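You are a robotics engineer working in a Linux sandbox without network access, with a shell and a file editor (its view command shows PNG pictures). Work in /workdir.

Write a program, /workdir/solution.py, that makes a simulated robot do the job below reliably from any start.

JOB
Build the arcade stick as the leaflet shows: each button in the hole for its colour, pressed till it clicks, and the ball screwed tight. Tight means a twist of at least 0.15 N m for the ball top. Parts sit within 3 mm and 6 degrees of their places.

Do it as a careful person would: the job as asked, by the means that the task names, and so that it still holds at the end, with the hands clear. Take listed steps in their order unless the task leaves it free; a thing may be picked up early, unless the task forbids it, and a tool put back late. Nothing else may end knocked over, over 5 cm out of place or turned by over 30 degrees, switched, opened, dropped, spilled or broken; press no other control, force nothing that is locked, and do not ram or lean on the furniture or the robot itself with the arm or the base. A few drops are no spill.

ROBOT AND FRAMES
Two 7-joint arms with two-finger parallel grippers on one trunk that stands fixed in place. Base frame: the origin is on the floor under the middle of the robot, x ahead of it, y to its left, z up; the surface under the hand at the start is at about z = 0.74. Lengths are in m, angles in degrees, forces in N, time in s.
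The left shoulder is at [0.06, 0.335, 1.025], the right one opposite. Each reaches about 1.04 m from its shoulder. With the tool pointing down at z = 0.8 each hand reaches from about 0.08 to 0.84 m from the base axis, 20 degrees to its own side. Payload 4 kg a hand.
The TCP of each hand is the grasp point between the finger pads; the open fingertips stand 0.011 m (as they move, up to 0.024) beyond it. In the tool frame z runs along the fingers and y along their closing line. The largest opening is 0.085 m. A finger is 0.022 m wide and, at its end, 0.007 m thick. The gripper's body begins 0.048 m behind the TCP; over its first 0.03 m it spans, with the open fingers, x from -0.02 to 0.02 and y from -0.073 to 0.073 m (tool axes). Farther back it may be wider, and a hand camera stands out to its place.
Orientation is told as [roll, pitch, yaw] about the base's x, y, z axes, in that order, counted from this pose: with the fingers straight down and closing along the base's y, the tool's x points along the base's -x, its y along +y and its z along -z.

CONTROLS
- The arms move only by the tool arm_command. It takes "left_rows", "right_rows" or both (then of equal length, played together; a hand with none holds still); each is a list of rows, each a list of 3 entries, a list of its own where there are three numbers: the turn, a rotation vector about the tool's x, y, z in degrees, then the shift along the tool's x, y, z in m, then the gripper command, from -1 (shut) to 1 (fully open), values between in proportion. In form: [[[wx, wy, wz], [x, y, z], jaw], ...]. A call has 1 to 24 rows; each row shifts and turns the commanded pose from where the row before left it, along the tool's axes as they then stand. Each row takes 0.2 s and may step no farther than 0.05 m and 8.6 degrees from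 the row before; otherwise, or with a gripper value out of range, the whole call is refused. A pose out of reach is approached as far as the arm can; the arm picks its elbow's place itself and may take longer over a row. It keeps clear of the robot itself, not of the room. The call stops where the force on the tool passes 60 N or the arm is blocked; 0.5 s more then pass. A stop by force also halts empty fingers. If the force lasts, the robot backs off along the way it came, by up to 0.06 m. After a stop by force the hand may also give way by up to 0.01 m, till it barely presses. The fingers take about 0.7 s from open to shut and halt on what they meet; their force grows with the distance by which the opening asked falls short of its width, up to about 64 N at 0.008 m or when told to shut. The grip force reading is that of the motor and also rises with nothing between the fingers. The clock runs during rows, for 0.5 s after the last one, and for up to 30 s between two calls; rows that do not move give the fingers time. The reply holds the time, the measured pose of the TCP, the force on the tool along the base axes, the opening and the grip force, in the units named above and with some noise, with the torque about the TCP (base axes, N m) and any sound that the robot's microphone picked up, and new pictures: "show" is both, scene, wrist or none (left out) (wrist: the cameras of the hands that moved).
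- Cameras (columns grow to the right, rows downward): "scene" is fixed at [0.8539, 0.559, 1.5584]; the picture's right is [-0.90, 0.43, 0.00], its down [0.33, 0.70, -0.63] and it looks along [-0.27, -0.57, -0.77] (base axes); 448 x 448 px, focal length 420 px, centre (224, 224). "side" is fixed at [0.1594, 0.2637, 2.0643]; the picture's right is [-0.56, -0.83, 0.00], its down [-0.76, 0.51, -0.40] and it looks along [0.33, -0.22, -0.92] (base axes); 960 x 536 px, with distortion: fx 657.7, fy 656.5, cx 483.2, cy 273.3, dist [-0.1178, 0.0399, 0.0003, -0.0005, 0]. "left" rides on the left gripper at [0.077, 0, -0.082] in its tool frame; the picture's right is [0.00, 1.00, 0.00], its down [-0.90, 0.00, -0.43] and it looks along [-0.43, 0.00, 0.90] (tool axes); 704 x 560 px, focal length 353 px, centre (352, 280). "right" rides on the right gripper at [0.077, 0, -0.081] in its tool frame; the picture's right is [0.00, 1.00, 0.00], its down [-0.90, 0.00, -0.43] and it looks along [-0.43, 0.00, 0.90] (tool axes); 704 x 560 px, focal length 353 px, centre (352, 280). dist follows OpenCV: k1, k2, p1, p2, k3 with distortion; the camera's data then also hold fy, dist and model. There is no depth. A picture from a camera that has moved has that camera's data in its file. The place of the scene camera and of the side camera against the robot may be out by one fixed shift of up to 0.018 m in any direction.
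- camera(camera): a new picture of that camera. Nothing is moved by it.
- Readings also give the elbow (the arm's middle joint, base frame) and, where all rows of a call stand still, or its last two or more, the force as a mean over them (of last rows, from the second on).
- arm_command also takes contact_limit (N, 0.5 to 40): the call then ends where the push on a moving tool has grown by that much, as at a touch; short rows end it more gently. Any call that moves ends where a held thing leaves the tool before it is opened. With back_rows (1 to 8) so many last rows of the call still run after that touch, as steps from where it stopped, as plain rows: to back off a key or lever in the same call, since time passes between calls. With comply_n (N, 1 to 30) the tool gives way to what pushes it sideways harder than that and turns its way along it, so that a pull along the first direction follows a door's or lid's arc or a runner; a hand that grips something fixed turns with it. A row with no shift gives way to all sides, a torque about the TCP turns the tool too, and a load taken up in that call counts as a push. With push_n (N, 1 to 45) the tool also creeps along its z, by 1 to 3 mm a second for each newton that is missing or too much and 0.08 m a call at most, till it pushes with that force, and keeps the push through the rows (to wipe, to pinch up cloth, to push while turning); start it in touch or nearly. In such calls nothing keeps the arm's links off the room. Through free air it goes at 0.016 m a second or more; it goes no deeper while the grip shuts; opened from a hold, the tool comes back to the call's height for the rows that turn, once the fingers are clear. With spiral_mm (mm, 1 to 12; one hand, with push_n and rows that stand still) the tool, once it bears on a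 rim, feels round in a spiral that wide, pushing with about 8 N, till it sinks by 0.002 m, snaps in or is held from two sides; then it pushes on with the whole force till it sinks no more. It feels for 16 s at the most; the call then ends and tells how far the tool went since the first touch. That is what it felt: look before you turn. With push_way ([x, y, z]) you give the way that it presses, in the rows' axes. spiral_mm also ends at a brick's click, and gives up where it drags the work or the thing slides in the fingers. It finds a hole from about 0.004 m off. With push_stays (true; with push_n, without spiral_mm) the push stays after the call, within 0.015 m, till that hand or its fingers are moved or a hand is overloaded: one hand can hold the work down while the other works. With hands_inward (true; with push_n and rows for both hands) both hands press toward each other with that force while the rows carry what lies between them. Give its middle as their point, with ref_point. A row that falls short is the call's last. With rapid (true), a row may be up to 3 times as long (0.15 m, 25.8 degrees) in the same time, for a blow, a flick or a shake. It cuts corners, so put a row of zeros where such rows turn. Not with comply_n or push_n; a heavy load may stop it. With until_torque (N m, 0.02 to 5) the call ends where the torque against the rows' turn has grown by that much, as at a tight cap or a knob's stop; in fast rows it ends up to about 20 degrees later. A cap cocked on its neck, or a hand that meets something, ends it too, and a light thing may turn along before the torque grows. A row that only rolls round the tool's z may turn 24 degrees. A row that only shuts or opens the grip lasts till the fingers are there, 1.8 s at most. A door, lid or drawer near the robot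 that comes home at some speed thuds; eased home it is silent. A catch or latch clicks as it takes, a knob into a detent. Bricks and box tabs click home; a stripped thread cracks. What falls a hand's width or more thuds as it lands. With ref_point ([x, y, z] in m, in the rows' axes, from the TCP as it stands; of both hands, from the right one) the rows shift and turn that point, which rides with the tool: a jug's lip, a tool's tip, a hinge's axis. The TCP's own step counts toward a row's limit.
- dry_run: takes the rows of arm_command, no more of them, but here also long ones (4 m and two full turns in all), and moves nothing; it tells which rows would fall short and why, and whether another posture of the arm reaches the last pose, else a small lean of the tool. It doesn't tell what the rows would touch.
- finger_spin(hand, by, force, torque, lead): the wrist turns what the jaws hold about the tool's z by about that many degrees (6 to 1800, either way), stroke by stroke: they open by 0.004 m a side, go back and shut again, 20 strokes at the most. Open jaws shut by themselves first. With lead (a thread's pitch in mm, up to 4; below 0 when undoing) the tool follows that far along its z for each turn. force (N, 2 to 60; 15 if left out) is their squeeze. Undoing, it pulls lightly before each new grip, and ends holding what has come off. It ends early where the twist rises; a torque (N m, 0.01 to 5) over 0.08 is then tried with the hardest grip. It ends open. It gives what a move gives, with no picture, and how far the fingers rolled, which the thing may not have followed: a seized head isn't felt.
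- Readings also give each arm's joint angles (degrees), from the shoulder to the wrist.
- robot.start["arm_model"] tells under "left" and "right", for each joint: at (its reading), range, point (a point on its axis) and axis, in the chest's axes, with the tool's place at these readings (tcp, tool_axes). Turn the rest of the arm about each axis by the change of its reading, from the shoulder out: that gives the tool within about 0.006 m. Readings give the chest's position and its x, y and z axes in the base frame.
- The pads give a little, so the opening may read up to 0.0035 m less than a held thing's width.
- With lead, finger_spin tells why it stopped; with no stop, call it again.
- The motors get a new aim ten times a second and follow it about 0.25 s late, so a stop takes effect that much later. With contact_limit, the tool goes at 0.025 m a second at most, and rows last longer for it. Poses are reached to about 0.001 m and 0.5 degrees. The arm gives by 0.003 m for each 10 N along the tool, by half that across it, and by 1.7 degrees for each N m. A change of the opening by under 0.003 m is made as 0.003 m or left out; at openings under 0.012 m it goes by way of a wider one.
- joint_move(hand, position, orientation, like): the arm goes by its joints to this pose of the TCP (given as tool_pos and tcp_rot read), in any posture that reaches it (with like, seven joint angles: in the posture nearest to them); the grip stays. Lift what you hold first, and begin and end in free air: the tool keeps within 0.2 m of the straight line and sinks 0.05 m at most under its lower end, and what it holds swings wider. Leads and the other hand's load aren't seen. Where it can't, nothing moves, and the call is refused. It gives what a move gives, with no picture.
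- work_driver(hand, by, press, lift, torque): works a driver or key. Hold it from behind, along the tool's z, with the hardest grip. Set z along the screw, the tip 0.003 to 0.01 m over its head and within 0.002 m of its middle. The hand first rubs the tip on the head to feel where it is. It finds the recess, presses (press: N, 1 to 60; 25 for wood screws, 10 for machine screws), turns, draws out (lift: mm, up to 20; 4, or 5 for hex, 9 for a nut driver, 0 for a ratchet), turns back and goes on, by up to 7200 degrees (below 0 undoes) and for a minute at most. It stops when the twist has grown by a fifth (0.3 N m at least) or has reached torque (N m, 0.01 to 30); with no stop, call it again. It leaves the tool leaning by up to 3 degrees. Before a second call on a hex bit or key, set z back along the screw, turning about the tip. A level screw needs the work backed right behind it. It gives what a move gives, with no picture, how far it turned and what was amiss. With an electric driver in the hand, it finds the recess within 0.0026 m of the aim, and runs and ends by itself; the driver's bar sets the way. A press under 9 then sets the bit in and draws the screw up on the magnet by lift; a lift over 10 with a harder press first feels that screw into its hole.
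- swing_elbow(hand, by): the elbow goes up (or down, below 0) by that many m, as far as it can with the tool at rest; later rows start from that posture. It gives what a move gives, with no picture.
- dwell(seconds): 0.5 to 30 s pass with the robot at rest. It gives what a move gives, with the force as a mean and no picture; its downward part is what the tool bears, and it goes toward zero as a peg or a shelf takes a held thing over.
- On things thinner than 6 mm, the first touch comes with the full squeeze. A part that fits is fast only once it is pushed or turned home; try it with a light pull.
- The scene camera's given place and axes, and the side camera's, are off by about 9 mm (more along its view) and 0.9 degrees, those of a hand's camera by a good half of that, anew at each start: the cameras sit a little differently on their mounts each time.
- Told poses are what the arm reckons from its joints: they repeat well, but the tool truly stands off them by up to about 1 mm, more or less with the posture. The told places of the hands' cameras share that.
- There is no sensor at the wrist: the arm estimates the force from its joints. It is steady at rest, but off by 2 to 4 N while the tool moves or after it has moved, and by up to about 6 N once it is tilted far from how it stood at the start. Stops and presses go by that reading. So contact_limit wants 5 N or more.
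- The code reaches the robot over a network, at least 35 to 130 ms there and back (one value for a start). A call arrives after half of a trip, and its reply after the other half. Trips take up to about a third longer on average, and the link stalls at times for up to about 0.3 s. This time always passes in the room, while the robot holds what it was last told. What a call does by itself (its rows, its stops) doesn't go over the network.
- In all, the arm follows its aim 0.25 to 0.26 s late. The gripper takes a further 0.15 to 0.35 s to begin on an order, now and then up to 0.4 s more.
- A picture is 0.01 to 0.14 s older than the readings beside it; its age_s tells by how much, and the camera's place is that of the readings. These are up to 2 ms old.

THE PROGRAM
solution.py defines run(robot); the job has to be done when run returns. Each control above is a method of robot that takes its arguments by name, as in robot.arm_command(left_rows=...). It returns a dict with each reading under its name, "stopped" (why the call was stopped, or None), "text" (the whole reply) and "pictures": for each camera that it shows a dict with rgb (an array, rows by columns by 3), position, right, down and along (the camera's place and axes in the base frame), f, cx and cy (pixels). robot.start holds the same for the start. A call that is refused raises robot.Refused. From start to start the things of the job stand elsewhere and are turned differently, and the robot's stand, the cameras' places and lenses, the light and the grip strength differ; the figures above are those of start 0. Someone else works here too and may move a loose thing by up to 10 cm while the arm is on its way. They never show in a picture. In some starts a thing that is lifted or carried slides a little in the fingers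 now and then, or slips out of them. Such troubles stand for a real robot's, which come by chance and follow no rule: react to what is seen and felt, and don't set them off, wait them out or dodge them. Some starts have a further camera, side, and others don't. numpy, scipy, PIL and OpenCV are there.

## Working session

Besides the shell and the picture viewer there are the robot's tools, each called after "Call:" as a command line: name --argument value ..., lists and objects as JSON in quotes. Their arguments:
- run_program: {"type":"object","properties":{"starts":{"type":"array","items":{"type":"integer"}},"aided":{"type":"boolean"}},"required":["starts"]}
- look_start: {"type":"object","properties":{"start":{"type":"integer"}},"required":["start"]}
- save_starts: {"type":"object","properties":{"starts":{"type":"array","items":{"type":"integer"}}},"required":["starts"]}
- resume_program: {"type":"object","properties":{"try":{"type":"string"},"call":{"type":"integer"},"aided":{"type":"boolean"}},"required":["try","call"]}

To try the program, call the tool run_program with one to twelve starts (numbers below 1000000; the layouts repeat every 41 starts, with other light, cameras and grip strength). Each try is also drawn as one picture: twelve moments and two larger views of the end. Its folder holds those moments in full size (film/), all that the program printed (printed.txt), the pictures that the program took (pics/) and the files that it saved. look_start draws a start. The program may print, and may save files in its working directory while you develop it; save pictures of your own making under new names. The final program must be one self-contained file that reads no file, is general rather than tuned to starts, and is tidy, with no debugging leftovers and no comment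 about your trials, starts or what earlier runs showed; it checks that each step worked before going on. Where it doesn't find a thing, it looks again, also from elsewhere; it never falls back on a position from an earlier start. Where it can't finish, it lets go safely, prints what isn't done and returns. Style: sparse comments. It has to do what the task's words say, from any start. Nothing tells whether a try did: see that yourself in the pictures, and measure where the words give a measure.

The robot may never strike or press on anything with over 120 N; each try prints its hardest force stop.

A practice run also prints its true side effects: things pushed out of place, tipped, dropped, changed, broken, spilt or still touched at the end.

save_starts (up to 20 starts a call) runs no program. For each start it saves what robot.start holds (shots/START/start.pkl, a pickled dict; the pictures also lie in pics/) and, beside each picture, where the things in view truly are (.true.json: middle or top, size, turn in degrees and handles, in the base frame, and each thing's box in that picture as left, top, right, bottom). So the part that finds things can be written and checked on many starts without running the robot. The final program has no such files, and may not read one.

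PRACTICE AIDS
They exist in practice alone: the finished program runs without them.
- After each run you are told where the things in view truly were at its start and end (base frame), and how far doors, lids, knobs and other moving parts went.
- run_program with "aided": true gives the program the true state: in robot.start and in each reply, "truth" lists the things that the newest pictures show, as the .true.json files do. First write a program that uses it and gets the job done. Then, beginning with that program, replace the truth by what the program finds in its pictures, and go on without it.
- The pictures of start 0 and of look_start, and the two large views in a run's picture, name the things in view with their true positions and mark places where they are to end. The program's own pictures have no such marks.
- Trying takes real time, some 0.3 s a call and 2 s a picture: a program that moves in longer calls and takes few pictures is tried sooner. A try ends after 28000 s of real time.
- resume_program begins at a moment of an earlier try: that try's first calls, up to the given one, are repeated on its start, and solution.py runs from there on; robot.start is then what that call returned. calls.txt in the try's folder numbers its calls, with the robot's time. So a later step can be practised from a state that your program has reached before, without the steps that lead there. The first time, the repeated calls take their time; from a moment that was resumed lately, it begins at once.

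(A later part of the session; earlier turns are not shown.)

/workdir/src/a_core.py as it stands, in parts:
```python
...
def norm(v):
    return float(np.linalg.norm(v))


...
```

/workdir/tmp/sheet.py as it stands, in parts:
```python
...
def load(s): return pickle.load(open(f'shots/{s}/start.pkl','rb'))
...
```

View /workdir/tmp/end_left.png

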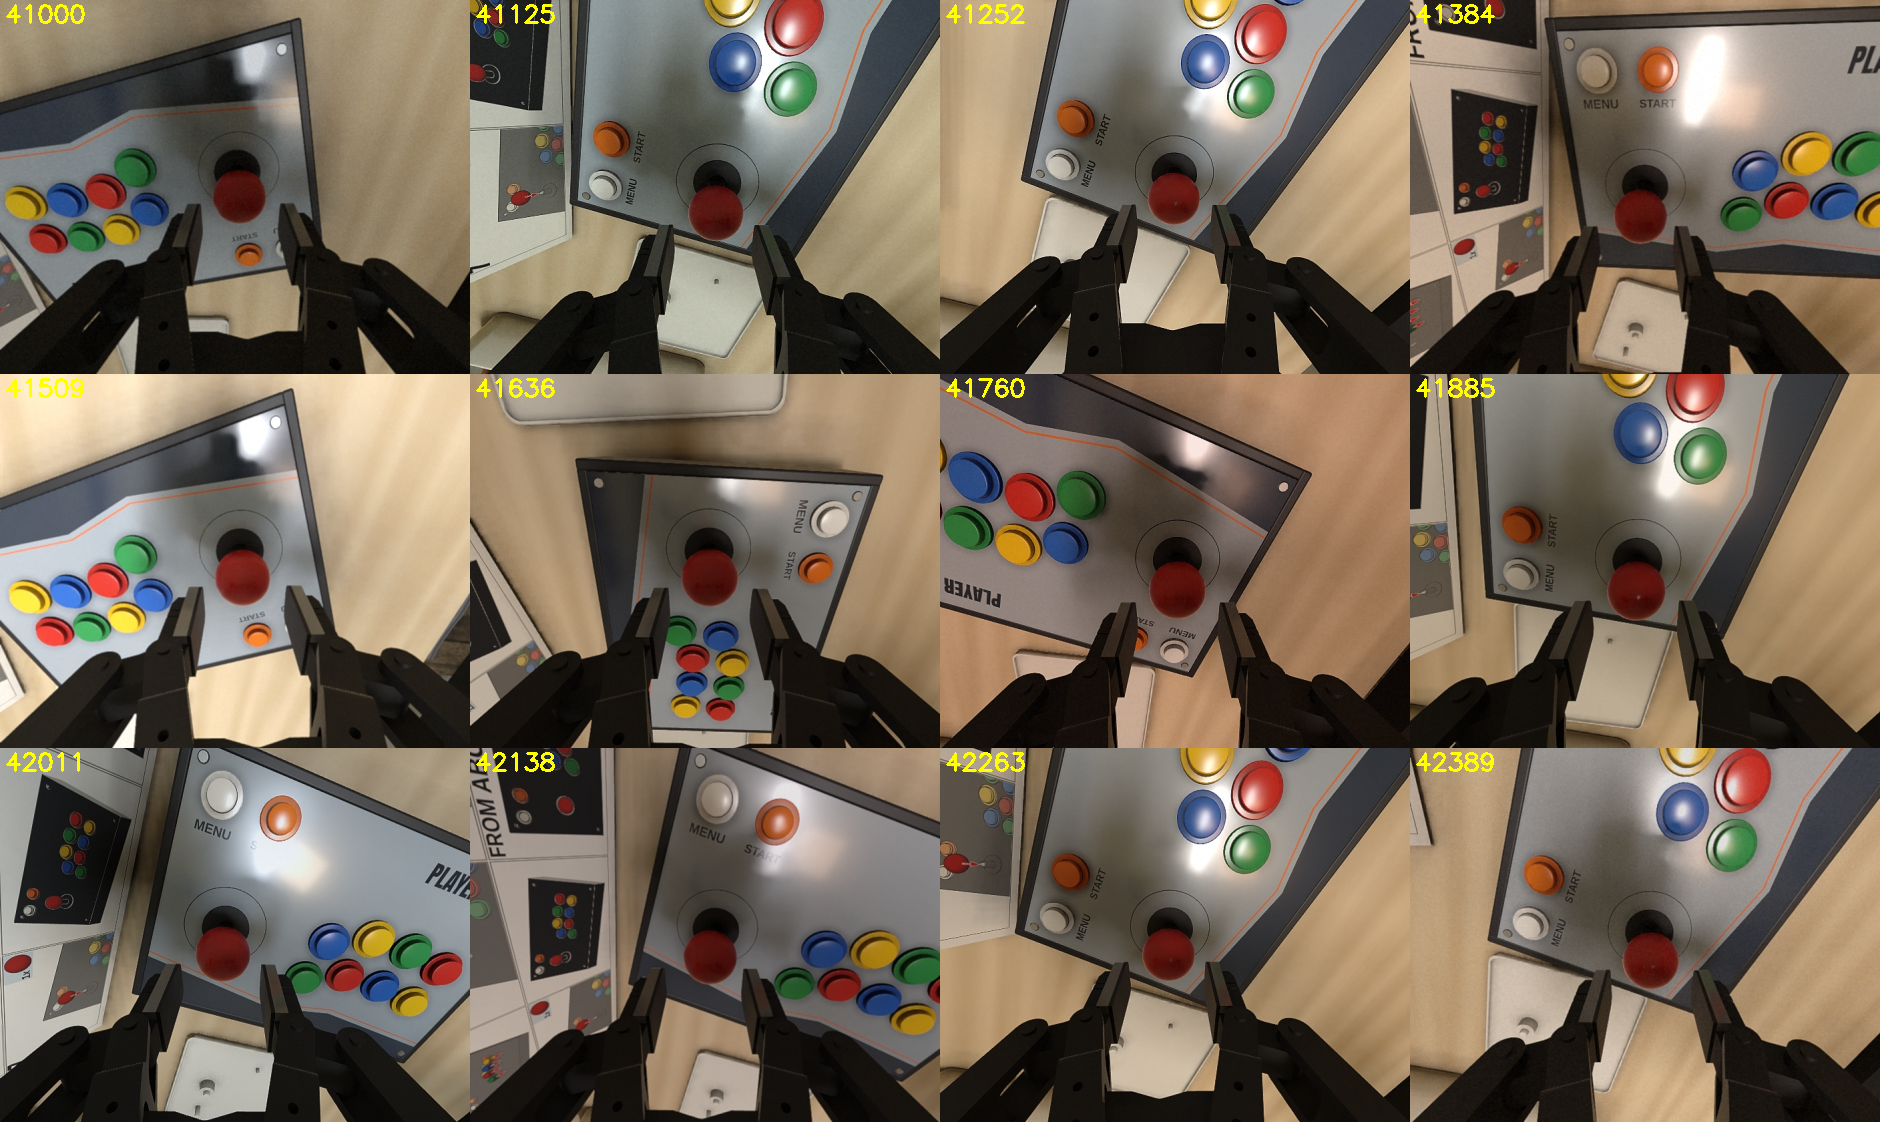

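View /workdir/tmp/end_right.png

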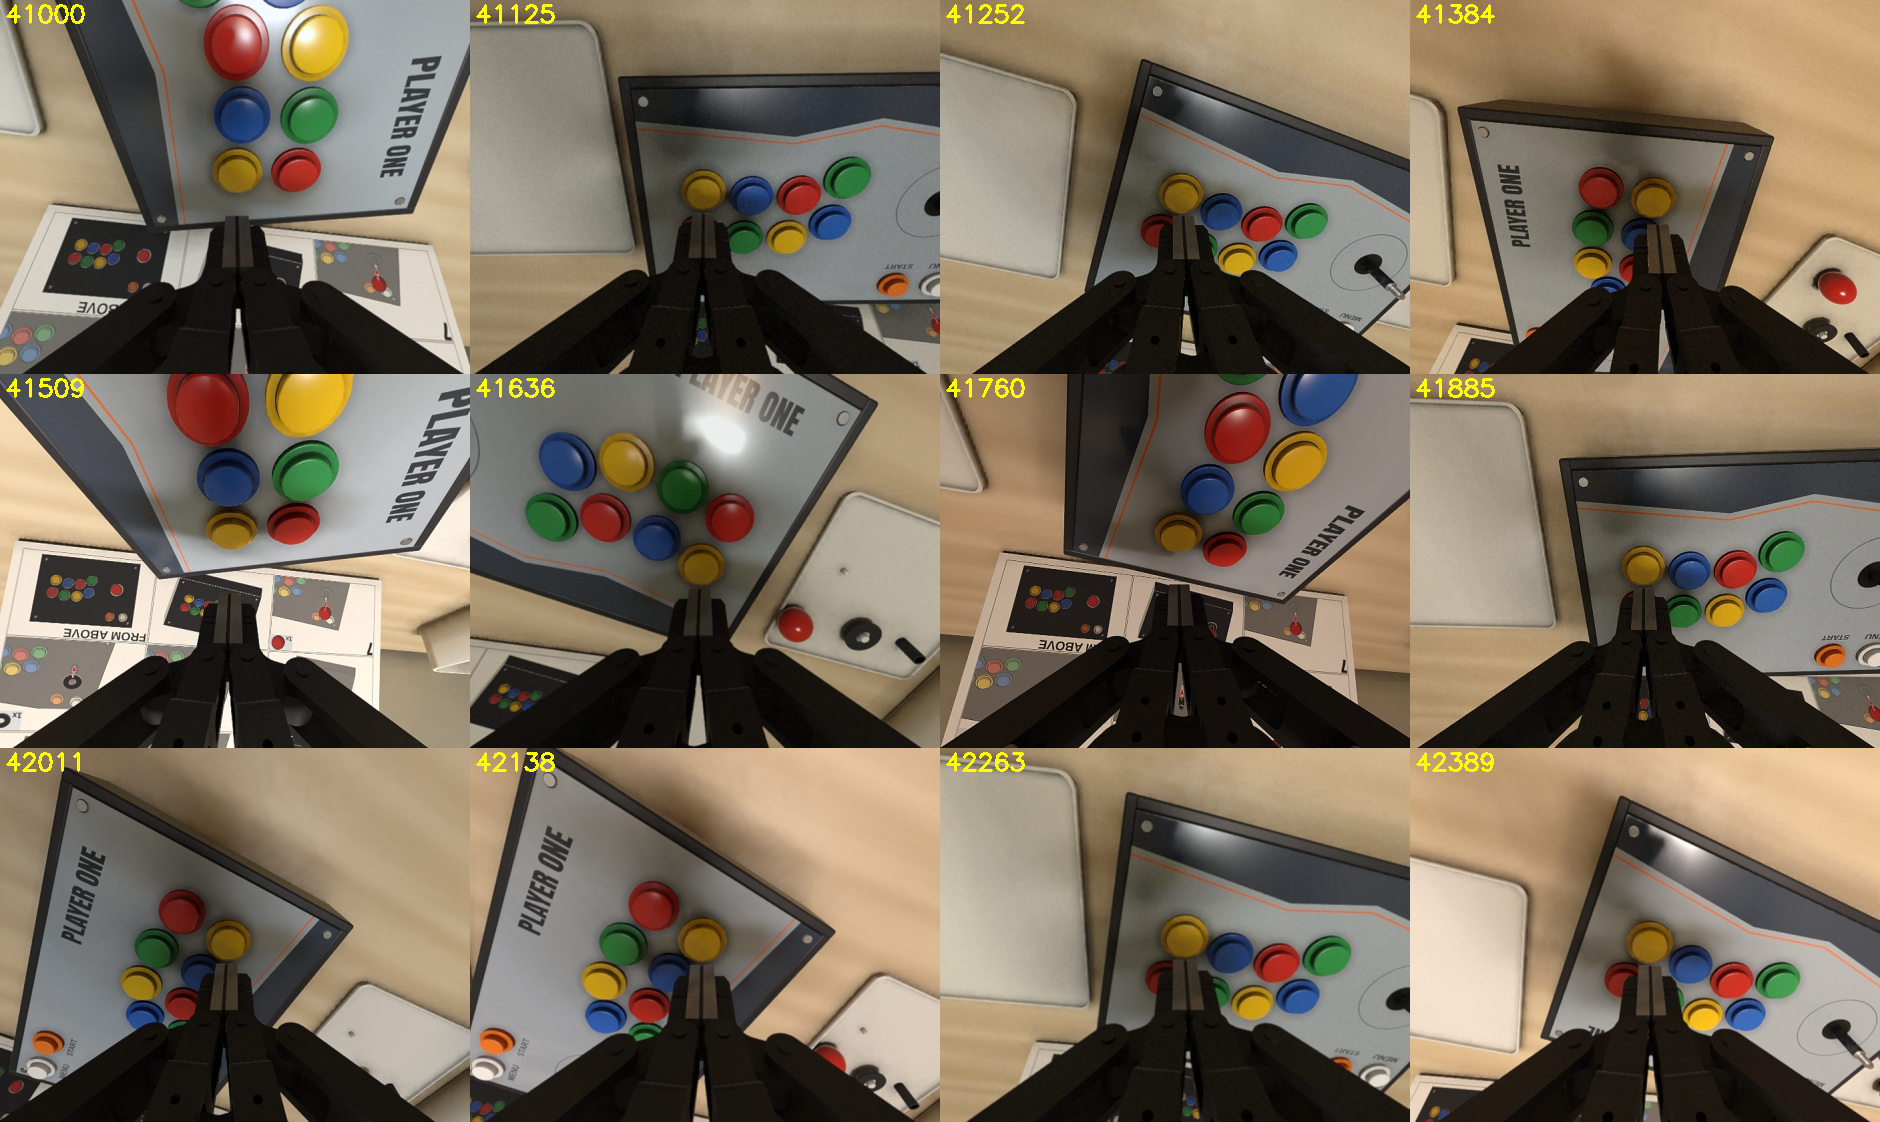

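View /workdir/tmp/m_white.png

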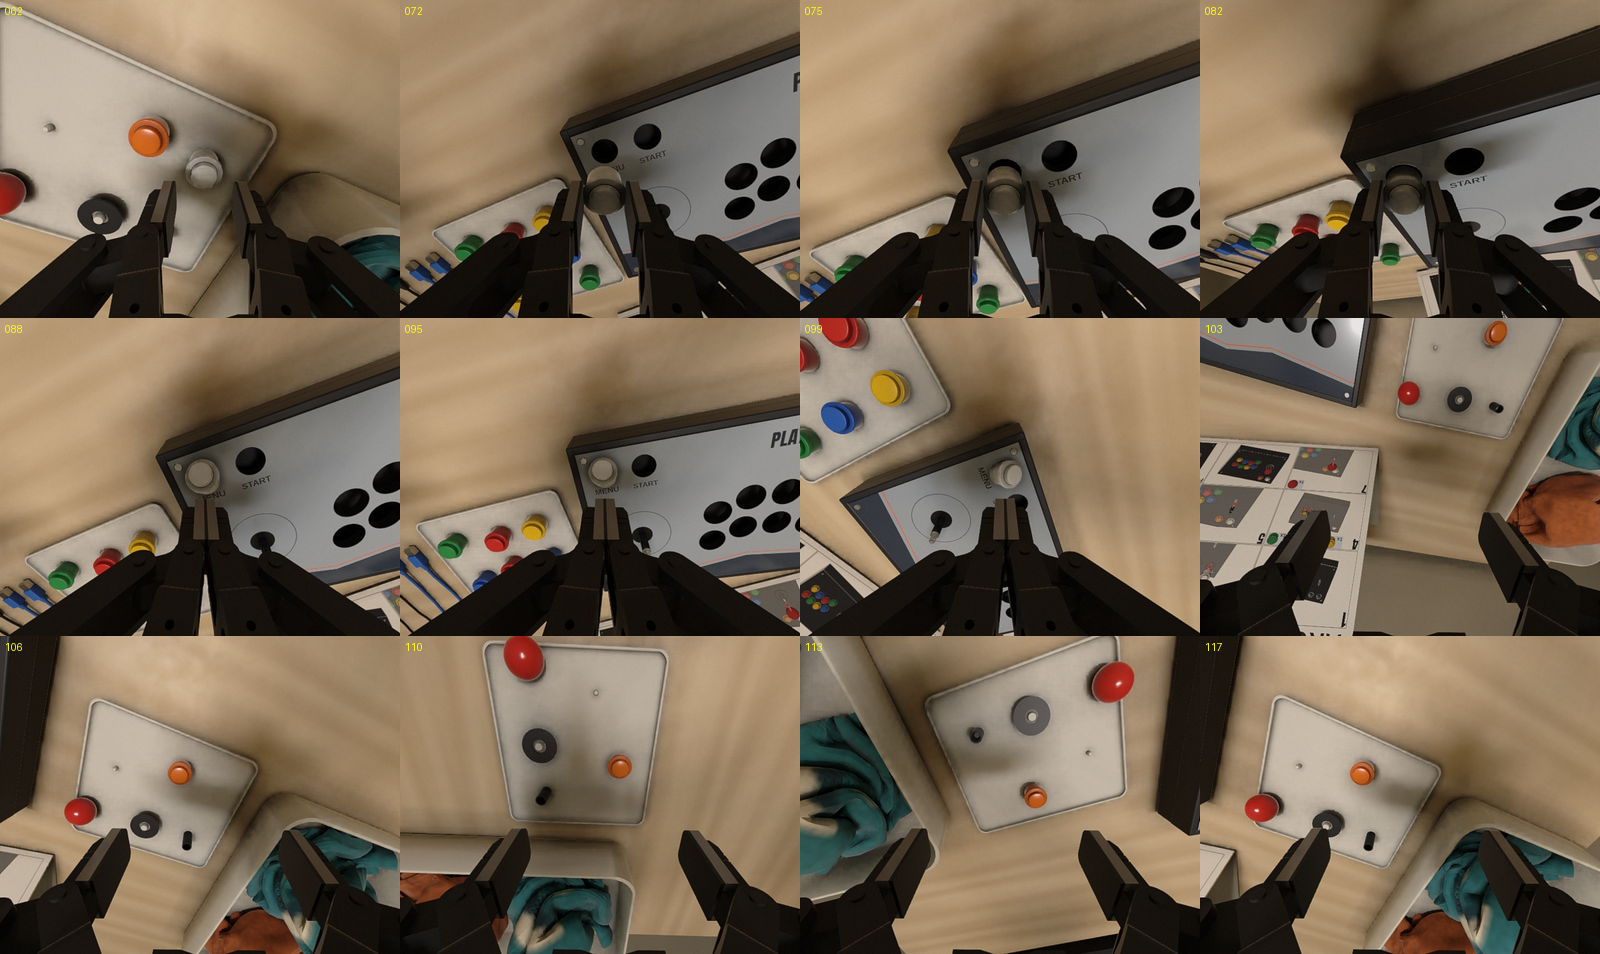

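```bash
cd /workdir && python3 - <<'E'
from PIL import Image, ImageDraw
d='runs/052_start41636/pics/'
box={'072':(270,230,450,410),'075':(270,230,450,410),'082':(270,230,450,410),'088':(270,190,450,370),'095':(270,180,450,360),'099':(275,185,455,365)}
m=Image.new('RGB',(1620,270+2*254))
for k,(n,b) in enumerate(box.items()):
    i=Image.open(d+n+'_left.png').crop(b).resize((270,270),Image.LANCZOS); ImageDraw.Draw(i).text((5,5),n,fill='yellow'); m.paste(i,(k*270,0))
import glob
ns=[f.split('/')[-1][:3] for f in sorted(glob.glob(d+'*_left.png'))]
ns=[n for n in ns if int(n)>140][:10]
for k,n in enumerate(ns):
    i=Image.open(d+n+'_left.png').resize((320,254),Image.LANCZOS); ImageDraw.Draw(i).text((5,5),n,fill='yellow'); m.paste(i,((k%5)*320,270+(k//5)*254))
m.save('tmp/m_white.png')
E
sed -n 50,82p runs/052_start41636/calls.txt | paste - - -; cat tmp/probe.py
```

```text
50 58.9 s arm_command	51 59.9 s arm_command	52 59.9 s camera
53 60.9 s arm_command	54 62.6 s arm_command	55 64.0 s arm_command
56 65.4 s arm_command	57 66.8 s arm_command	58 69.9 s arm_command
59 70.9 s arm_command	60 70.9 s camera	61 72.3 s arm_command
62 73.3 s arm_command	63 73.4 s camera	64 74.6 s arm_command
65 75.4 s arm_command	66 76.2 s arm_command	67 77.9 s arm_command
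68 78.9 s arm_command	69 79.0 s camera	70 80.3 s arm_command
71 81.7 s arm_command	72 82.8 s arm_command	73 83.8 s arm_command
74 83.9 s camera	75 85.0 s arm_command	76 86.1 s swing_elbow
77 87.3 s swing_elbow	78 88.3 s arm_command	79 89.4 s arm_command
80 89.5 s camera	81 92.2 s arm_command	82 93.2 s arm_command
def run(robot):
    print('\n'.join(l[:330] for l in robot.start['text'].split('\n') if not l.startswith(('right', 'chest'))))
```

View /workdir/tmp/m_white.png

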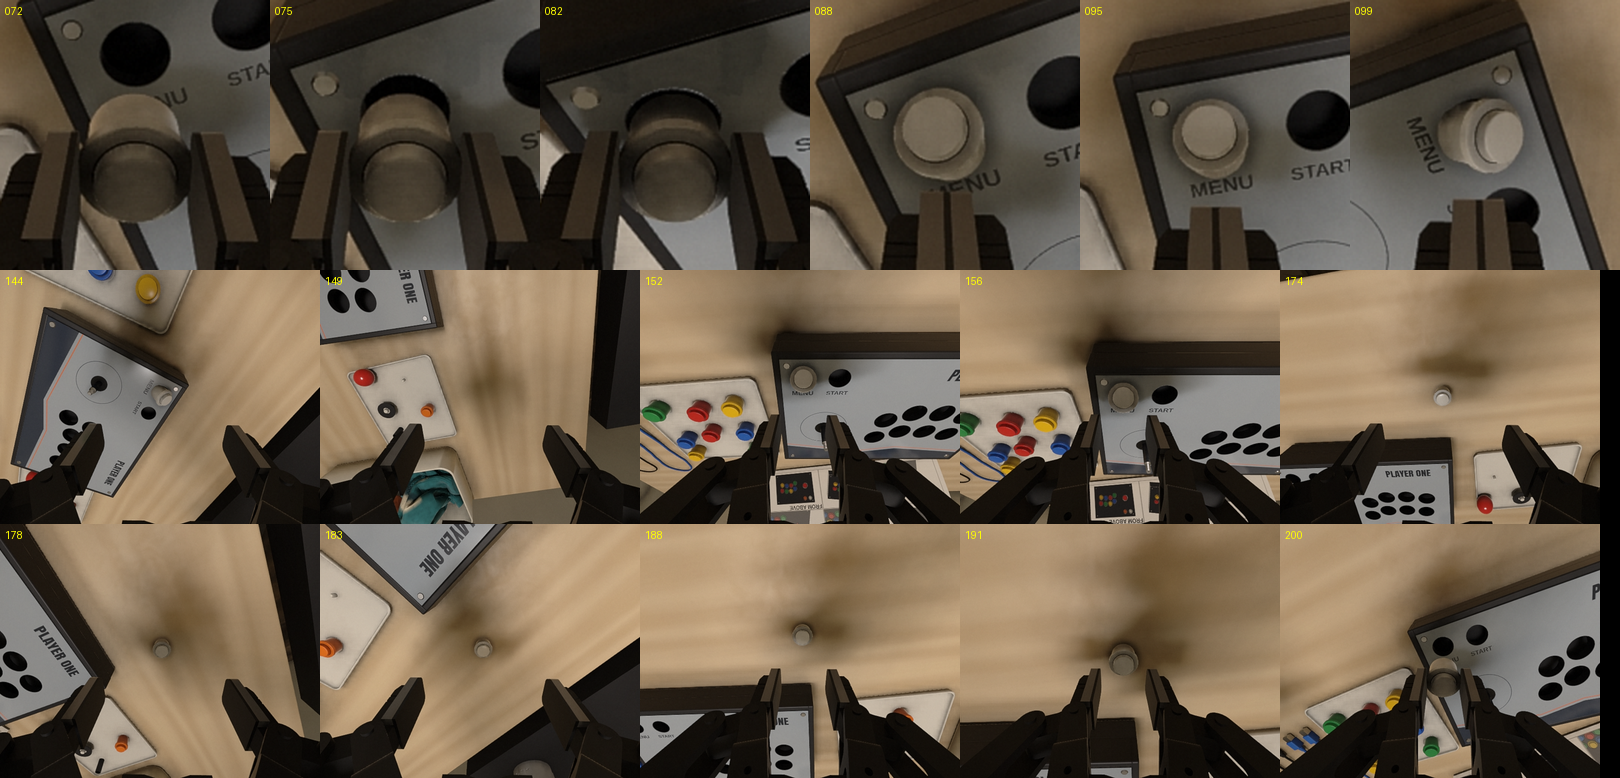

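```bash
cd /workdir && python3 - <<'E'
from PIL import Image, ImageDraw
import json, glob, numpy as np
d='runs/052_start41636/pics/'
ns=[f.split('/')[-1][:3] for f in sorted(glob.glob(d+'*_left.png'))]
k=ns.index('200'); sel=['072','075','082']+ns[k:k+3]
m=Image.new('RGB',(1350,900))
for k,n in enumerate(sel):
    j=json.load(open(d+n+'_left.json'))
    a=np.array(j['along']); dn=np.array(j['down']); z=0.90*a-0.43*dn; z/=np.linalg.norm(z)
    print(n, j['position'], 'tool lean %.1f'%np.degrees(np.arccos(-z[2])))
    im=np.asarray(Image.open(d+n+'_left.png').convert('RGB').crop((285,255,435,405)).resize((450,450),Image.LANCZOS))/255.
    i=Image.fromarray((np.clip(im*1.8,0,1)**0.75*255).astype('uint8')); ImageDraw.Draw(i).text((5,5),n,fill='yellow'); m.paste(i,((k%3)*450,(k//3)*450))
m.save('tmp/m_white.png')
E
```

```text
072 [0.4112, -0.0731, 0.9646] tool lean 0.3
075 [0.4076, -0.0711, 0.9208] tool lean 1.8
082 [0.384, -0.0586, 0.8849] tool lean 18.3
200 [0.4096, -0.0724, 0.9652] tool lean 0.3
203 [0.4107, -0.0716, 0.9236] tool lean 0.3
209 [0.4109, -0.0717, 0.9019] tool lean 0.3
```

View /workdir/tmp/m_white.png

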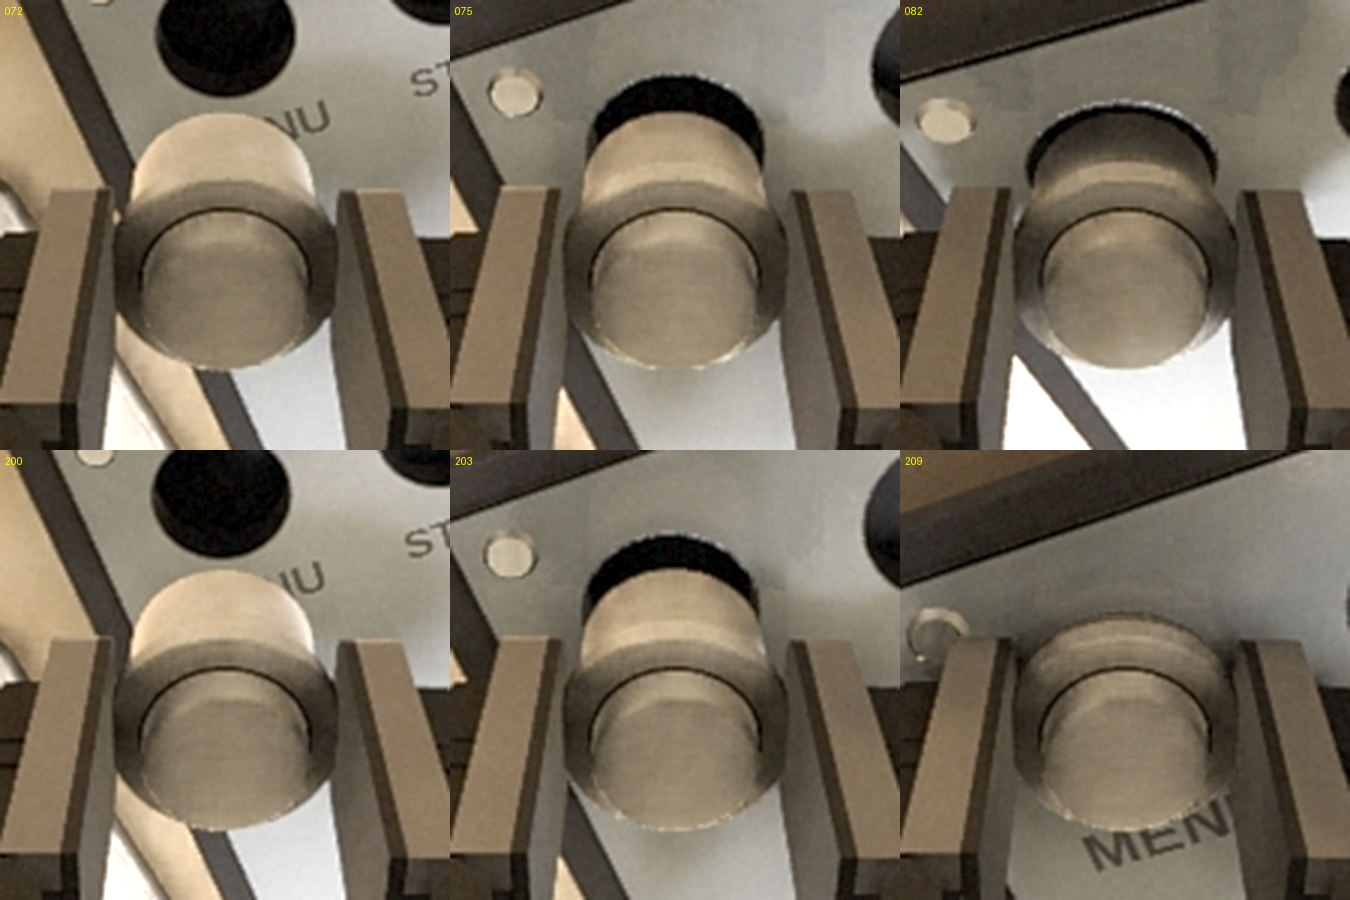

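```bash
cd /workdir; cat src/b_view.py | sed -n 1,330p; cat tmp/v.py | head -60
```

```text
class View:
    """A picture with its camera. The mount is the error of the camera's told pose."""

    def __init__(self, picture, tool, width, mount):
        self.rgb = np.asarray(picture['rgb'], np.float32)
        self.shape = self.rgb.shape[:2]
        self.f = picture['f']
        self.centre = np.array([picture['cx'], picture['cy']]) - 0.5
        u, _, v = np.linalg.svd(np.column_stack([picture[k] for k in ('right', 'down', 'along')]))
        self.told = Pose(np.array(picture['position'], float), u @ v)
        self.tool, self.width = tool, width
        self.remount(mount)

    def remount(self, mount):
        self.camera = self.told.nudged(mount)
        return self

    def project(self, X):
        q = self.camera.local(X)
        return q[..., :2] / np.maximum(q[..., 2:], 1e-3) * self.f + self.centre

    def on_level(self, uv, z):
        q = (np.asarray(uv, float) - self.centre) / self.f
        ray = np.concatenate([q, np.ones(q.shape[:-1] + (1,))], -1) @ self.camera.R.T
        return self.camera.p + ray * (z - self.camera.p[2]) / np.minimum(ray[..., 2:], -0.05)

    def pixels(self, uv):
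        at = np.clip(uv.round(), 0, (self.shape[1] - 1, self.shape[0] - 1)).astype(int)
        return at[..., 1], at[..., 0]

    def cover(self, mask, points, grow=3):
        if self.camera.local(points)[:, 2].min() > 0.01:
            hull = cv2.convexHull(self.project(points).round().astype(np.int32))
            cv2.fillConvexPoly(mask, hull, 1)
            cv2.polylines(mask, [hull], True, 1, 2 * grow)

    def hidden(self, parts=(), fingers=True):
        """Mask of the picture's rim, the gripper and the given parts (kind, pose)."""
        mask = np.pad(np.zeros(np.subtract(self.shape, 8), np.uint8), 4, constant_values=1)
        if fingers:
            for box in finger_boxes(self.width):
                for side in (1, -1):
                    self.cover(mask, self.tool.at(grid(*box) * (1, side, 1)))
            mask[int(self.project(self.tool.at([0, 0, -0.035]))[1]):] = 1
        for kind, pose in parts:
            self.cover(mask, pose.at(kind.rims))
        return mask

    @cached_property
    def hsv(self):
        return cv2.cvtColor(cv2.GaussianBlur(self.rgb, (0, 0), 1) / 255, cv2.COLOR_RGB2HSV)

    def coloured(self, colour):
        hue, saturation, value = self.hsv.transpose(2, 0, 1)
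        if colour in HUES:
            low, high = HUES[colour]
            return ((hue - low) % 360 < high - low) & (saturation > 0.42)
        around = cv2.medianBlur((value * 255).astype(np.uint8), 101) / 255
        if colour == 'white':
            return (saturation < 0.42) & (value > 0.5 * around)
        return (value < 0.75 * around) & (saturation * value < 0.12)

    @cached_property
    def edginess(self):
        """How much each pixel looks like an edge, then like a dark line, for eight directions across it."""
        image = cv2.GaussianBlur(np.log(self.rgb + 25), (0, 0), 1.1)
        gx, gy = (cv2.Sobel(image, cv2.CV_32F, k, 1 - k, scale=1 / 8) for k in (1, 0))
        xx, xy, yy = (cv2.Sobel(image.mean(2), cv2.CV_32F, k, 2 - k, scale=1 / 4) for k in (2, 1, 0))
        ways = ring(16)[:8].astype(np.float32)
        slope = np.stack([np.sqrt(((gx * c + gy * s) ** 2).mean(2)) for c, s, _ in ways])
        bend = np.stack([xx * c * c + 2 * xy * c * s + yy * s * s for c, s, _ in ways])
        answer = np.maximum(np.concatenate([slope - 1.5 * np.roll(slope, 4, 0), bend]), 0)
        return np.sqrt(np.minimum(answer / 0.09, 1))

    @cached_property
    def clutter(self):
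        return cv2.GaussianBlur(self.edginess[:8].max(0) ** 4, (0, 0), 2)

    def clutter_at(self, points):
        return self.clutter[self.pixels(self.project(points))]

    def normals(self, pose, marks):
        X, along, across, _ = marks
        uv = self.project(pose.at(X))
        tangent = self.project(pose.at(X + 1e-4 * along)) - uv
        n = unit(tangent[:, ::-1] * (1, -1) + 1e-12)
        side = ((self.project(pose.at(X + 1e-4 * across)) - uv) * n).sum(1, keepdims=True)
        return uv, np.where(side < 0, -n, n)

    def match(self, pose, marks, reach, hidden):
        """Searches across each mark for its edge. Gives marks, edges, normals and how many were sought."""
        uv, n = self.normals(pose, marks)
        seen = hidden[self.pixels(uv)] == 0
        X, kind, uv, n = marks[0][seen], marks[3][seen], uv[seen], n[seen]
        t = np.arange(-reach - 3, reach + 3.01, 0.5)
        at = (uv[:, None] + t[:, None] * n[:, None]).transpose(2, 0, 1)[::-1]
        rgb = np.stack([map_coordinates(self.rgb[..., k], at, order=1, mode='nearest') for k in range(3)], -1)
        grey = rgb.mean(2)
        slope = gaussian_filter1d(rgb, 1.6, axis=1, order=1) * 5
        answers = (slope.mean(2),
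                   gaussian_filter1d(grey, 1.8, axis=1, order=2) * 12,
                   gaussian_filter1d(rgb[..., 2] - rgb[..., 0], 3.0, axis=1, order=2) * 30,
                   np.sqrt((slope ** 2).mean(2)))
        answer = np.choose(kind[:, None], answers) / (grey.mean(1, keepdims=True) + 25)
        peak = (answer[:, 1:-1] >= answer[:, :-2]) & (answer[:, 1:-1] >= answer[:, 2:]) & (answer[:, 1:-1] > 0.05)
        nearness = np.exp(-(t[1:-1] / reach) ** 2) * (abs(t[1:-1]) <= reach)
        score = np.sqrt(np.maximum(answer[:, 1:-1], 0)) * peak * nearness
        i, k = score.argmax(1) + 1, np.arange(len(X))
        a, b, c = answer[k, i - 1], answer[k, i], answer[k, i + 1]
        offset = t[i] + 0.25 * np.clip((a - c) / np.minimum(a - 2 * b + c, -1e-9), -1, 1)
        found = score.max(1) > 0
        return X[found], (uv + offset[:, None] * n)[found], n[found], len(X)

    def misfit(self, pose, match):
        X, edge, n, _ = match
        return ((self.project(pose.at(X)) - edge) * n).sum(1)


def fit(sights, pose, marks_at, sigma, reaches):
    """Fits a thing's marks to the sights (view, hidden). Gives its pose and the share of marks that agree."""
    def residuals(x):
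        return np.concatenate([view.misfit(pose.nudged(x), match) for (view, _), match in zip(sights, matches)])

    x = np.zeros(6)
    for reach in reaches:
        at = pose.nudged(x)
        matches = [view.match(at, marks_at(view, at), reach, hidden) for view, hidden in sights]
        x = solve(residuals, x, sigma, reach / 4)
    return pose.nudged(x), (abs(residuals(x)) < 0.8).sum() / max(sum(match[3] for match in matches), 40)


# Marks are points on a thing's edges: place, direction, the lighter or outer side, kind of edge.
def circle_marks(centre, radius, kind, n=48):
    u = ring(n)
    return centre + radius * u, np.cross(UP, u), u, np.full(n, kind)


def line_marks(a, b, across, kind, step):
    a, b = np.array(a, float), np.array(b, float)
    n = max(2, round(norm(b - a) / step))
    X = a + (np.arange(n)[:, None] + 0.5) / n * (b - a)
    return X, np.tile(unit(b - a), (n, 1)), np.tile(across, (n, 1)), np.full(n, kind)


def joined(groups):
    return [np.concatenate(column) for column in zip(*groups)]


def panel_marks(filled=()):
    groups = [circle_marks(HOLES[j], r - 0.00005, STEP) for j, r in enumerate(HOLE_RADII) if j not in filled]
    groups.append(circle_marks(SHAFT, 0.0328, DARK_LINE, 72))
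    for corners, side, kind in ((PLATE, -1, STEP), (BAND, 1, STEP), (BAND + (0, 0.00503, 0), 1, ORANGE_LINE)):
        for a, b in zip(corners, corners[1:]):
            groups.append(line_marks(a, b, side * np.cross(UP, unit(b - a)), kind, 0.003))
    return joined(groups)


def finger_marks(width):
    """The outline of both pads in the tool frame; their rounded corners are left out."""
    y, z = width / 2 + 0.0006, tip_reach(width)
    lines = np.array((((0.0108, y + 0.002, z - 0.0031), (0.0108, y + 0.006, z - 0.0031), (0, 0, 1)),
                      ((-0.005, y, z + 0.0011), (0.005, y, z + 0.0011), (0, -1, 0)),
                      ((-0.0117, y, z - 0.011), (-0.0117, y, z - 0.033), (0, -1, 0))))
    return joined(line_marks(a, b, side, STEP, norm(b - a) / 10)
                  for a, b, side in np.vstack([lines, lines * (1, -1, 1)]))


def part_marks(kind, pose, eye, floor=-1.0):
    """The outline and lines of a part as they are seen from the eye, above the floor's height."""
    eye = pose.local(eye)
    if kind is BALL:
        radius, toward = kind.width / 2, unit(eye)
        a = unit(np.cross(toward, (0.3, 1, 0.2)))
        u = ring(96)[:, :2] @ np.array([a, np.cross(toward, a)])
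        s = radius / norm(eye)
        X = radius * (s * toward + math.sqrt(1 - s * s) * u)
        return X, np.cross(toward, u), u, np.full(len(X), ANY_EDGE)
    groups = [circle_marks(height * UP, radius, edge) for radius, height, edge in kind.lines]
    for radius, bottom, top, below, above in kind.stack:
        for height, rounding, end in ((bottom, below, -1), (top, above, 1)):
            X, along, u, edge = circle_marks((height - end * rounding) * UP, radius - rounding, ANY_EDGE,
                                             round(radius * 4000))
            out = unit(np.cross(along, eye - X))
            out *= np.sign((out * u).sum(1, keepdims=True))
            keep = out[:, 2] * end > 0
            groups.append([column[keep] for column in (X + rounding * out, along, u, edge)])
        graze = math.degrees(math.acos(min(1.0, radius / max(norm(eye[:2]), 1e-6))))
        for side in (-1, 1) if top - bottom > 0.005 and graze > 30 else ():
            u = attitude(heading(eye) + side * graze)[:, 0]
            groups.append(line_marks(radius * u + (bottom + below) * UP, radius * u + (top - above) * UP,
                                     u, ANY_EDGE, 0.0012))
    marks = joined(groups)
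    X = marks[0]
    path = X[:, None] + np.geomspace(0.002, 0.045, 24)[:, None] * unit(eye - X)[:, None]
    reach, height = np.hypot(path[..., 0], path[..., 1]), path[..., 2]
    seen = pose.at(X)[:, 2] > floor
    for radius, bottom, top, below, above in kind.stack if kind is not WASHER else ():
        seen &= ~((reach < radius - 0.0003) & (height > bottom + below / 2) & (height < top - above / 2)).any(1)
    return [column[seen] for column in marks]


def fit_part(sights, kind, pose, sigma, reaches, floor=-1.0):
    return fit(sights, pose, lambda view, at: part_marks(kind, at, view.camera.p, floor), sigma, reaches)


def fit_case(view, case, filled, hidden):
    marks = panel_marks(filled)
    return fit([(view, hidden)], case, lambda *_: marks, spread((10, 10, 1), (0.2, 0.2, 3)), (8, 4, 2, 2))


def search_case(view):
    """Slides the panel's edges over a top view of the picture, at every yaw."""
    step, half = 0.0025, 72
    xs, ys = np.arange(0.2, 1.1, step), np.arange(-0.45, 0.55, step)
    uv = view.project(grid(xs, ys, [PANEL_Z])).reshape(len(xs), len(ys), 2).astype(np.float32)
    top = cv2.remap(cv2.GaussianBlur(np.log(view.rgb.mean(2) + 25), (0, 0), 1), uv, None, cv2.INTER_LINEAR)
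    slope = np.dstack(np.gradient(cv2.GaussianBlur(top, (0, 0), 1.2)))
    slope /= np.linalg.norm(slope, axis=2, keepdims=True) + 0.04
    slope[view.hidden()[view.pixels(uv)] > 0] = 0
    X, _, across, kind = panel_marks()
    best = (-1, None)
    for yaw in range(0, 360, 3):
        R = attitude(yaw)
        cells = ((X @ R.T)[kind == STEP, :2] / step).round().astype(int) + half
        template = np.zeros((2 * half + 1, 2 * half + 1, 2), np.float32)
        template[cells[:, 0], cells[:, 1]] = (across @ R.T)[kind == STEP, :2]
        _, score, _, (j, i) = cv2.minMaxLoc(cv2.matchTemplate(slope, template, cv2.TM_CCORR))
        if score > best[0]:
            best = score, Pose(np.array([xs[i + half], ys[j + half], PANEL_Z]), R)
    return best[1]


def levelled(case):
    return Pose(np.append(case.p[:2], PANEL_Z), attitude(heading(case.R[:, 0])))


def calibrate(views, case, filled, parts):
    """Finds the camera's mount and the case from several pictures of the panel."""
    panel = panel_marks(filled)
    # Unknowns: the mount, the case, and how the arm truly stands off in each view.
    sigma = np.concatenate([spread((5, 5, 5), (1, 1, 1)), spread((20, 20, 0.1), (0.02, 0.02, 5))]
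                           + [spread((0.1, 0.1, 0.1), (0.02, 0.02, 0.02))] * len(views))
    x = np.zeros(len(sigma))

    def cases(x):
        return [(view.remount(x[:6]), case.nudged(x[6:12]).nudged(off))
                for view, off in zip(views, x[12:].reshape(-1, 6))]

    def residuals(x):
        return np.concatenate([view.misfit(pose, match) for (view, pose), match in zip(cases(x), matches)])

    for reach in (14, 9, 5, 3, 2):
        matches = [view.match(pose, panel, reach, view.hidden(parts)) for view, pose in cases(x)]
        x = solve(residuals, x, sigma, reach / 4)
    DEV['calib'] = x  #DEV
    share = (abs(residuals(x)) < 0.8).sum() / max(sum(match[3] for match in matches), 1)
    return x[:6], levelled(case.nudged(x[6:12])), share


def finger_offset(views):
    """Where the camera sees the fingers, against their told place in the tool frame."""
    stack = np.stack([view.rgb for view in views])
    lighter = np.argsort(stack.mean(3), 0)[len(views) // 2:, ..., None]
    view = copy.copy(views[0])
    view.rgb = np.take_along_axis(stack, lighter, 0).mean(0)
    pads = finger_marks(view.width)
    seen, share = fit([(view, view.hidden(fingers=False))], view.tool, lambda *_: pads,
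                      spread((2, 2, 1), (0.2, 0.2, 0.3)), (12, 8, 4, 2))
    DEV['fingers'] = share  #DEV
    return view.tool.local(seen.p) if share > 0.6 else np.zeros(3)


def over(case, point, margin=0.0):
    return (abs(case.local(point)[:2]) < CASE_HALF + margin).all()


def floor_under(case, point):
    """The height under which the panel hides a part at this point."""
    return case.p[2] if over(case, point) else -1.0


def outline_scores(view, kind, pose, shifts, floor=-1.0):
    """How well the part's edges fit the picture after each of these shifts (pixels)."""
    marks = part_marks(kind, pose, view.camera.p, floor)
    uv, n = view.normals(pose, marks)
    direction = (np.arctan2(n[:, 1], n[:, 0]) * 8 / math.pi).round().astype(int) % 8 + 8 * (marks[3] == DARK_LINE)
    return view.edginess[(direction, *view.pixels(uv + np.asarray(shifts)[:, None]))].sum(1) / max(len(uv), 40)


def rests(kind, tumbled):
    """The ways in which a part may lie: its turn and the level of its lowest point."""
    ways = [(0, TRAY_Z + (0.012 if kind is WASHER else 0))]
    if tumbled:
        ways += [(angle, level) for angle in kind.leans for level in (TABLE_Z + 0.002, PANEL_Z)]
        ways += [(angle, PANEL_Z + kind.seat) for angle in ((0, 33, 62) if kind in BUTTONS else (0,))]
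    return [(attitude(yaw, angle), level) for angle, level in ways for yaw in range(0, 360, 20 if angle % 180 else 360)]


def bears(case, point, level):
    """Whether a part at about this point can reach down to that level: the table, the panel or into a hole."""
    if level < PANEL_Z - 0.03:
        return not over(case, point, -0.005)
    if level < PANEL_Z:
        return np.linalg.norm((HOLES - case.local(point))[:, :2], axis=1).min() < 0.022
    return over(case, point, 0.01)


def guesses(view, hidden, kind, colour, case, around=None):
    """For each patch of the picture the pose whose outline fits best, the best first. The part is taken to stand
    in a tray, or to lie in any way around the given point."""
    tint = view.coloured(colour) & (hidden == 0)
    pixels = grid(np.arange(0, view.shape[1], 2), np.arange(0, view.shape[0], 2))
    pixels = pixels[cv2.blur(tint.astype(np.float32), (41, 41))[view.pixels(pixels)] > 0.05]
    if around is not None:
        pixels = pixels[np.linalg.norm(view.on_level(pixels, around[2]) - around, axis=1) < 0.022]
    patches, ways, found = (pixels // 32) @ (100, 1), rests(kind, around is not None), []
    for patch in np.unique(patches):
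        members = pixels[patches == patch]
        middle = members.mean(0)
        for R, level in ways:
            pose = Pose(view.on_level(middle, level + kind.depth(R)), R)
            if not bears(case, pose.p, level):
                continue
            skin = view.project(pose.at(0.6 * kind.rims[::3])) - middle
            places = members[tint[view.pixels(members[:, None] + skin)].mean(1) > (0.5 if colour in HUES else 0.7)]
            if len(places) and (around is not None or (abs(pose.p[:2] - (0.65, 0)) < (0.3, 0.58)).all()):
                scores = outline_scores(view, kind, pose, places - middle, case.p[2] if level > PANEL_Z - 0.03 else -1)
                found.append((scores.max(), Pose(view.on_level(places[scores.argmax()], pose.p[2]), R)))
    return [pose for score, pose in sorted(found, key=lambda guess: -guess[0]) if score > 0.3]

import pickle,sys,time,json,glob
DEV={}
exec(open('/workdir/src/a_core.py').read()); exec(open('/workdir/src/b_view.py').read())
np.set_printoptions(precision=2,suppress=True,linewidth=170)
def tool_of(l,h): return Pose(np.array(l[h+'_tool_pos']),Rotation.from_euler('xyz',l[h+'_tcp_rot'],degrees=True).as_matrix()@DOWNWARD)
def old(run,name,h,mount=np.zeros(6)):
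    p,l,t=pickle.load(open(f'runs/{run}/my_{name}.pkl','rb'))
    v=View(p,tool_of(l,h),l[h+'_width'],mount); v.truth=t; return v
def shot(s,h):
    l=pickle.load(open(f'shots/{s}/start.pkl','rb')); v=View(l['pictures'][h],tool_of(l,h),l[h+'_width'],np.zeros(6))
    v.truth=json.load(open(f'shots/{s}/pics/000_{h}.true.json'))['things']; return v
def draw(v,items,box=None,s=3,gamma=0.8):
    box=box or (0,0,704,560)
    im=cv2.resize((255*(v.rgb[box[1]:box[3],box[0]:box[2]]/255)**gamma).astype(np.uint8),None,fx=s,fy=s,interpolation=cv2.INTER_CUBIC)
    for pose,X in items:
        for p in v.project(pose.at(X)): cv2.circle(im,(int((p[0]-box[0]+.5)*s*16),int((p[1]-box[1]+.5)*s*16)),14,(255,0,255),-1,cv2.LINE_AA,4)
    return cv2.rotate(im,cv2.ROTATE_180)
def sheet(ims,nc,name='tmp/a.png'):
    while len(ims)%nc: ims.append(np.zeros_like(ims[0]))
    cv2.imwrite(name,np.vstack([np.hstack(ims[i:i+nc]) for i in range(0,len(ims),nc)])[:,:,::-1])
exec(open('/workdir/src/c_arm.py').read()); exec(open('/workdir/src/d_plan.py').read()); exec(open('/workdir/src/e_job.py').read())
SL=STEPS[10]
def note(*a): print(*a)
def load(run,n):
    f=glob.glob(f'runs/{run}/my_{n:03d}_*.pkl')[0] if isinstance(n,int) else n
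    p,tool,w,m,st=pickle.load(open(f,'rb')); p['rgb']=cv2.imdecode(p['rgb'],1)
    v=View(p,Pose(*tool),w,m); v.case=st['case'] and Pose(*st['case']); v.held=st['held'] and Pose(*st['held']); v.done=[STEPS[i] for i in st['done']]
    v.step=STEPS[st['step']] if st.get('step') is not None else SL if run.startswith('009') else STEPS[len(v.done)] if len(v.done)<13 else None; v.tag=f.split('_')[-1][:-4]; v.n=int(f.split('_')[-2]); v.hand=st['hand']; v.call=st['call']; v.run=run; v.truth=st.get('truth'); return v
def views(run,*tags): return [load(run,f) for f in sorted(glob.glob(f'runs/{run}/my_[0-9]*.pkl')) if f.split('_')[-1][:-4] in tags]
def around(v,p,r=75):
    u=np.clip(v.project(p).round().astype(int),r,(704-r,560-r)); return (u[0]-r,u[1]-r,u[0]+r,u[1]+r)
```

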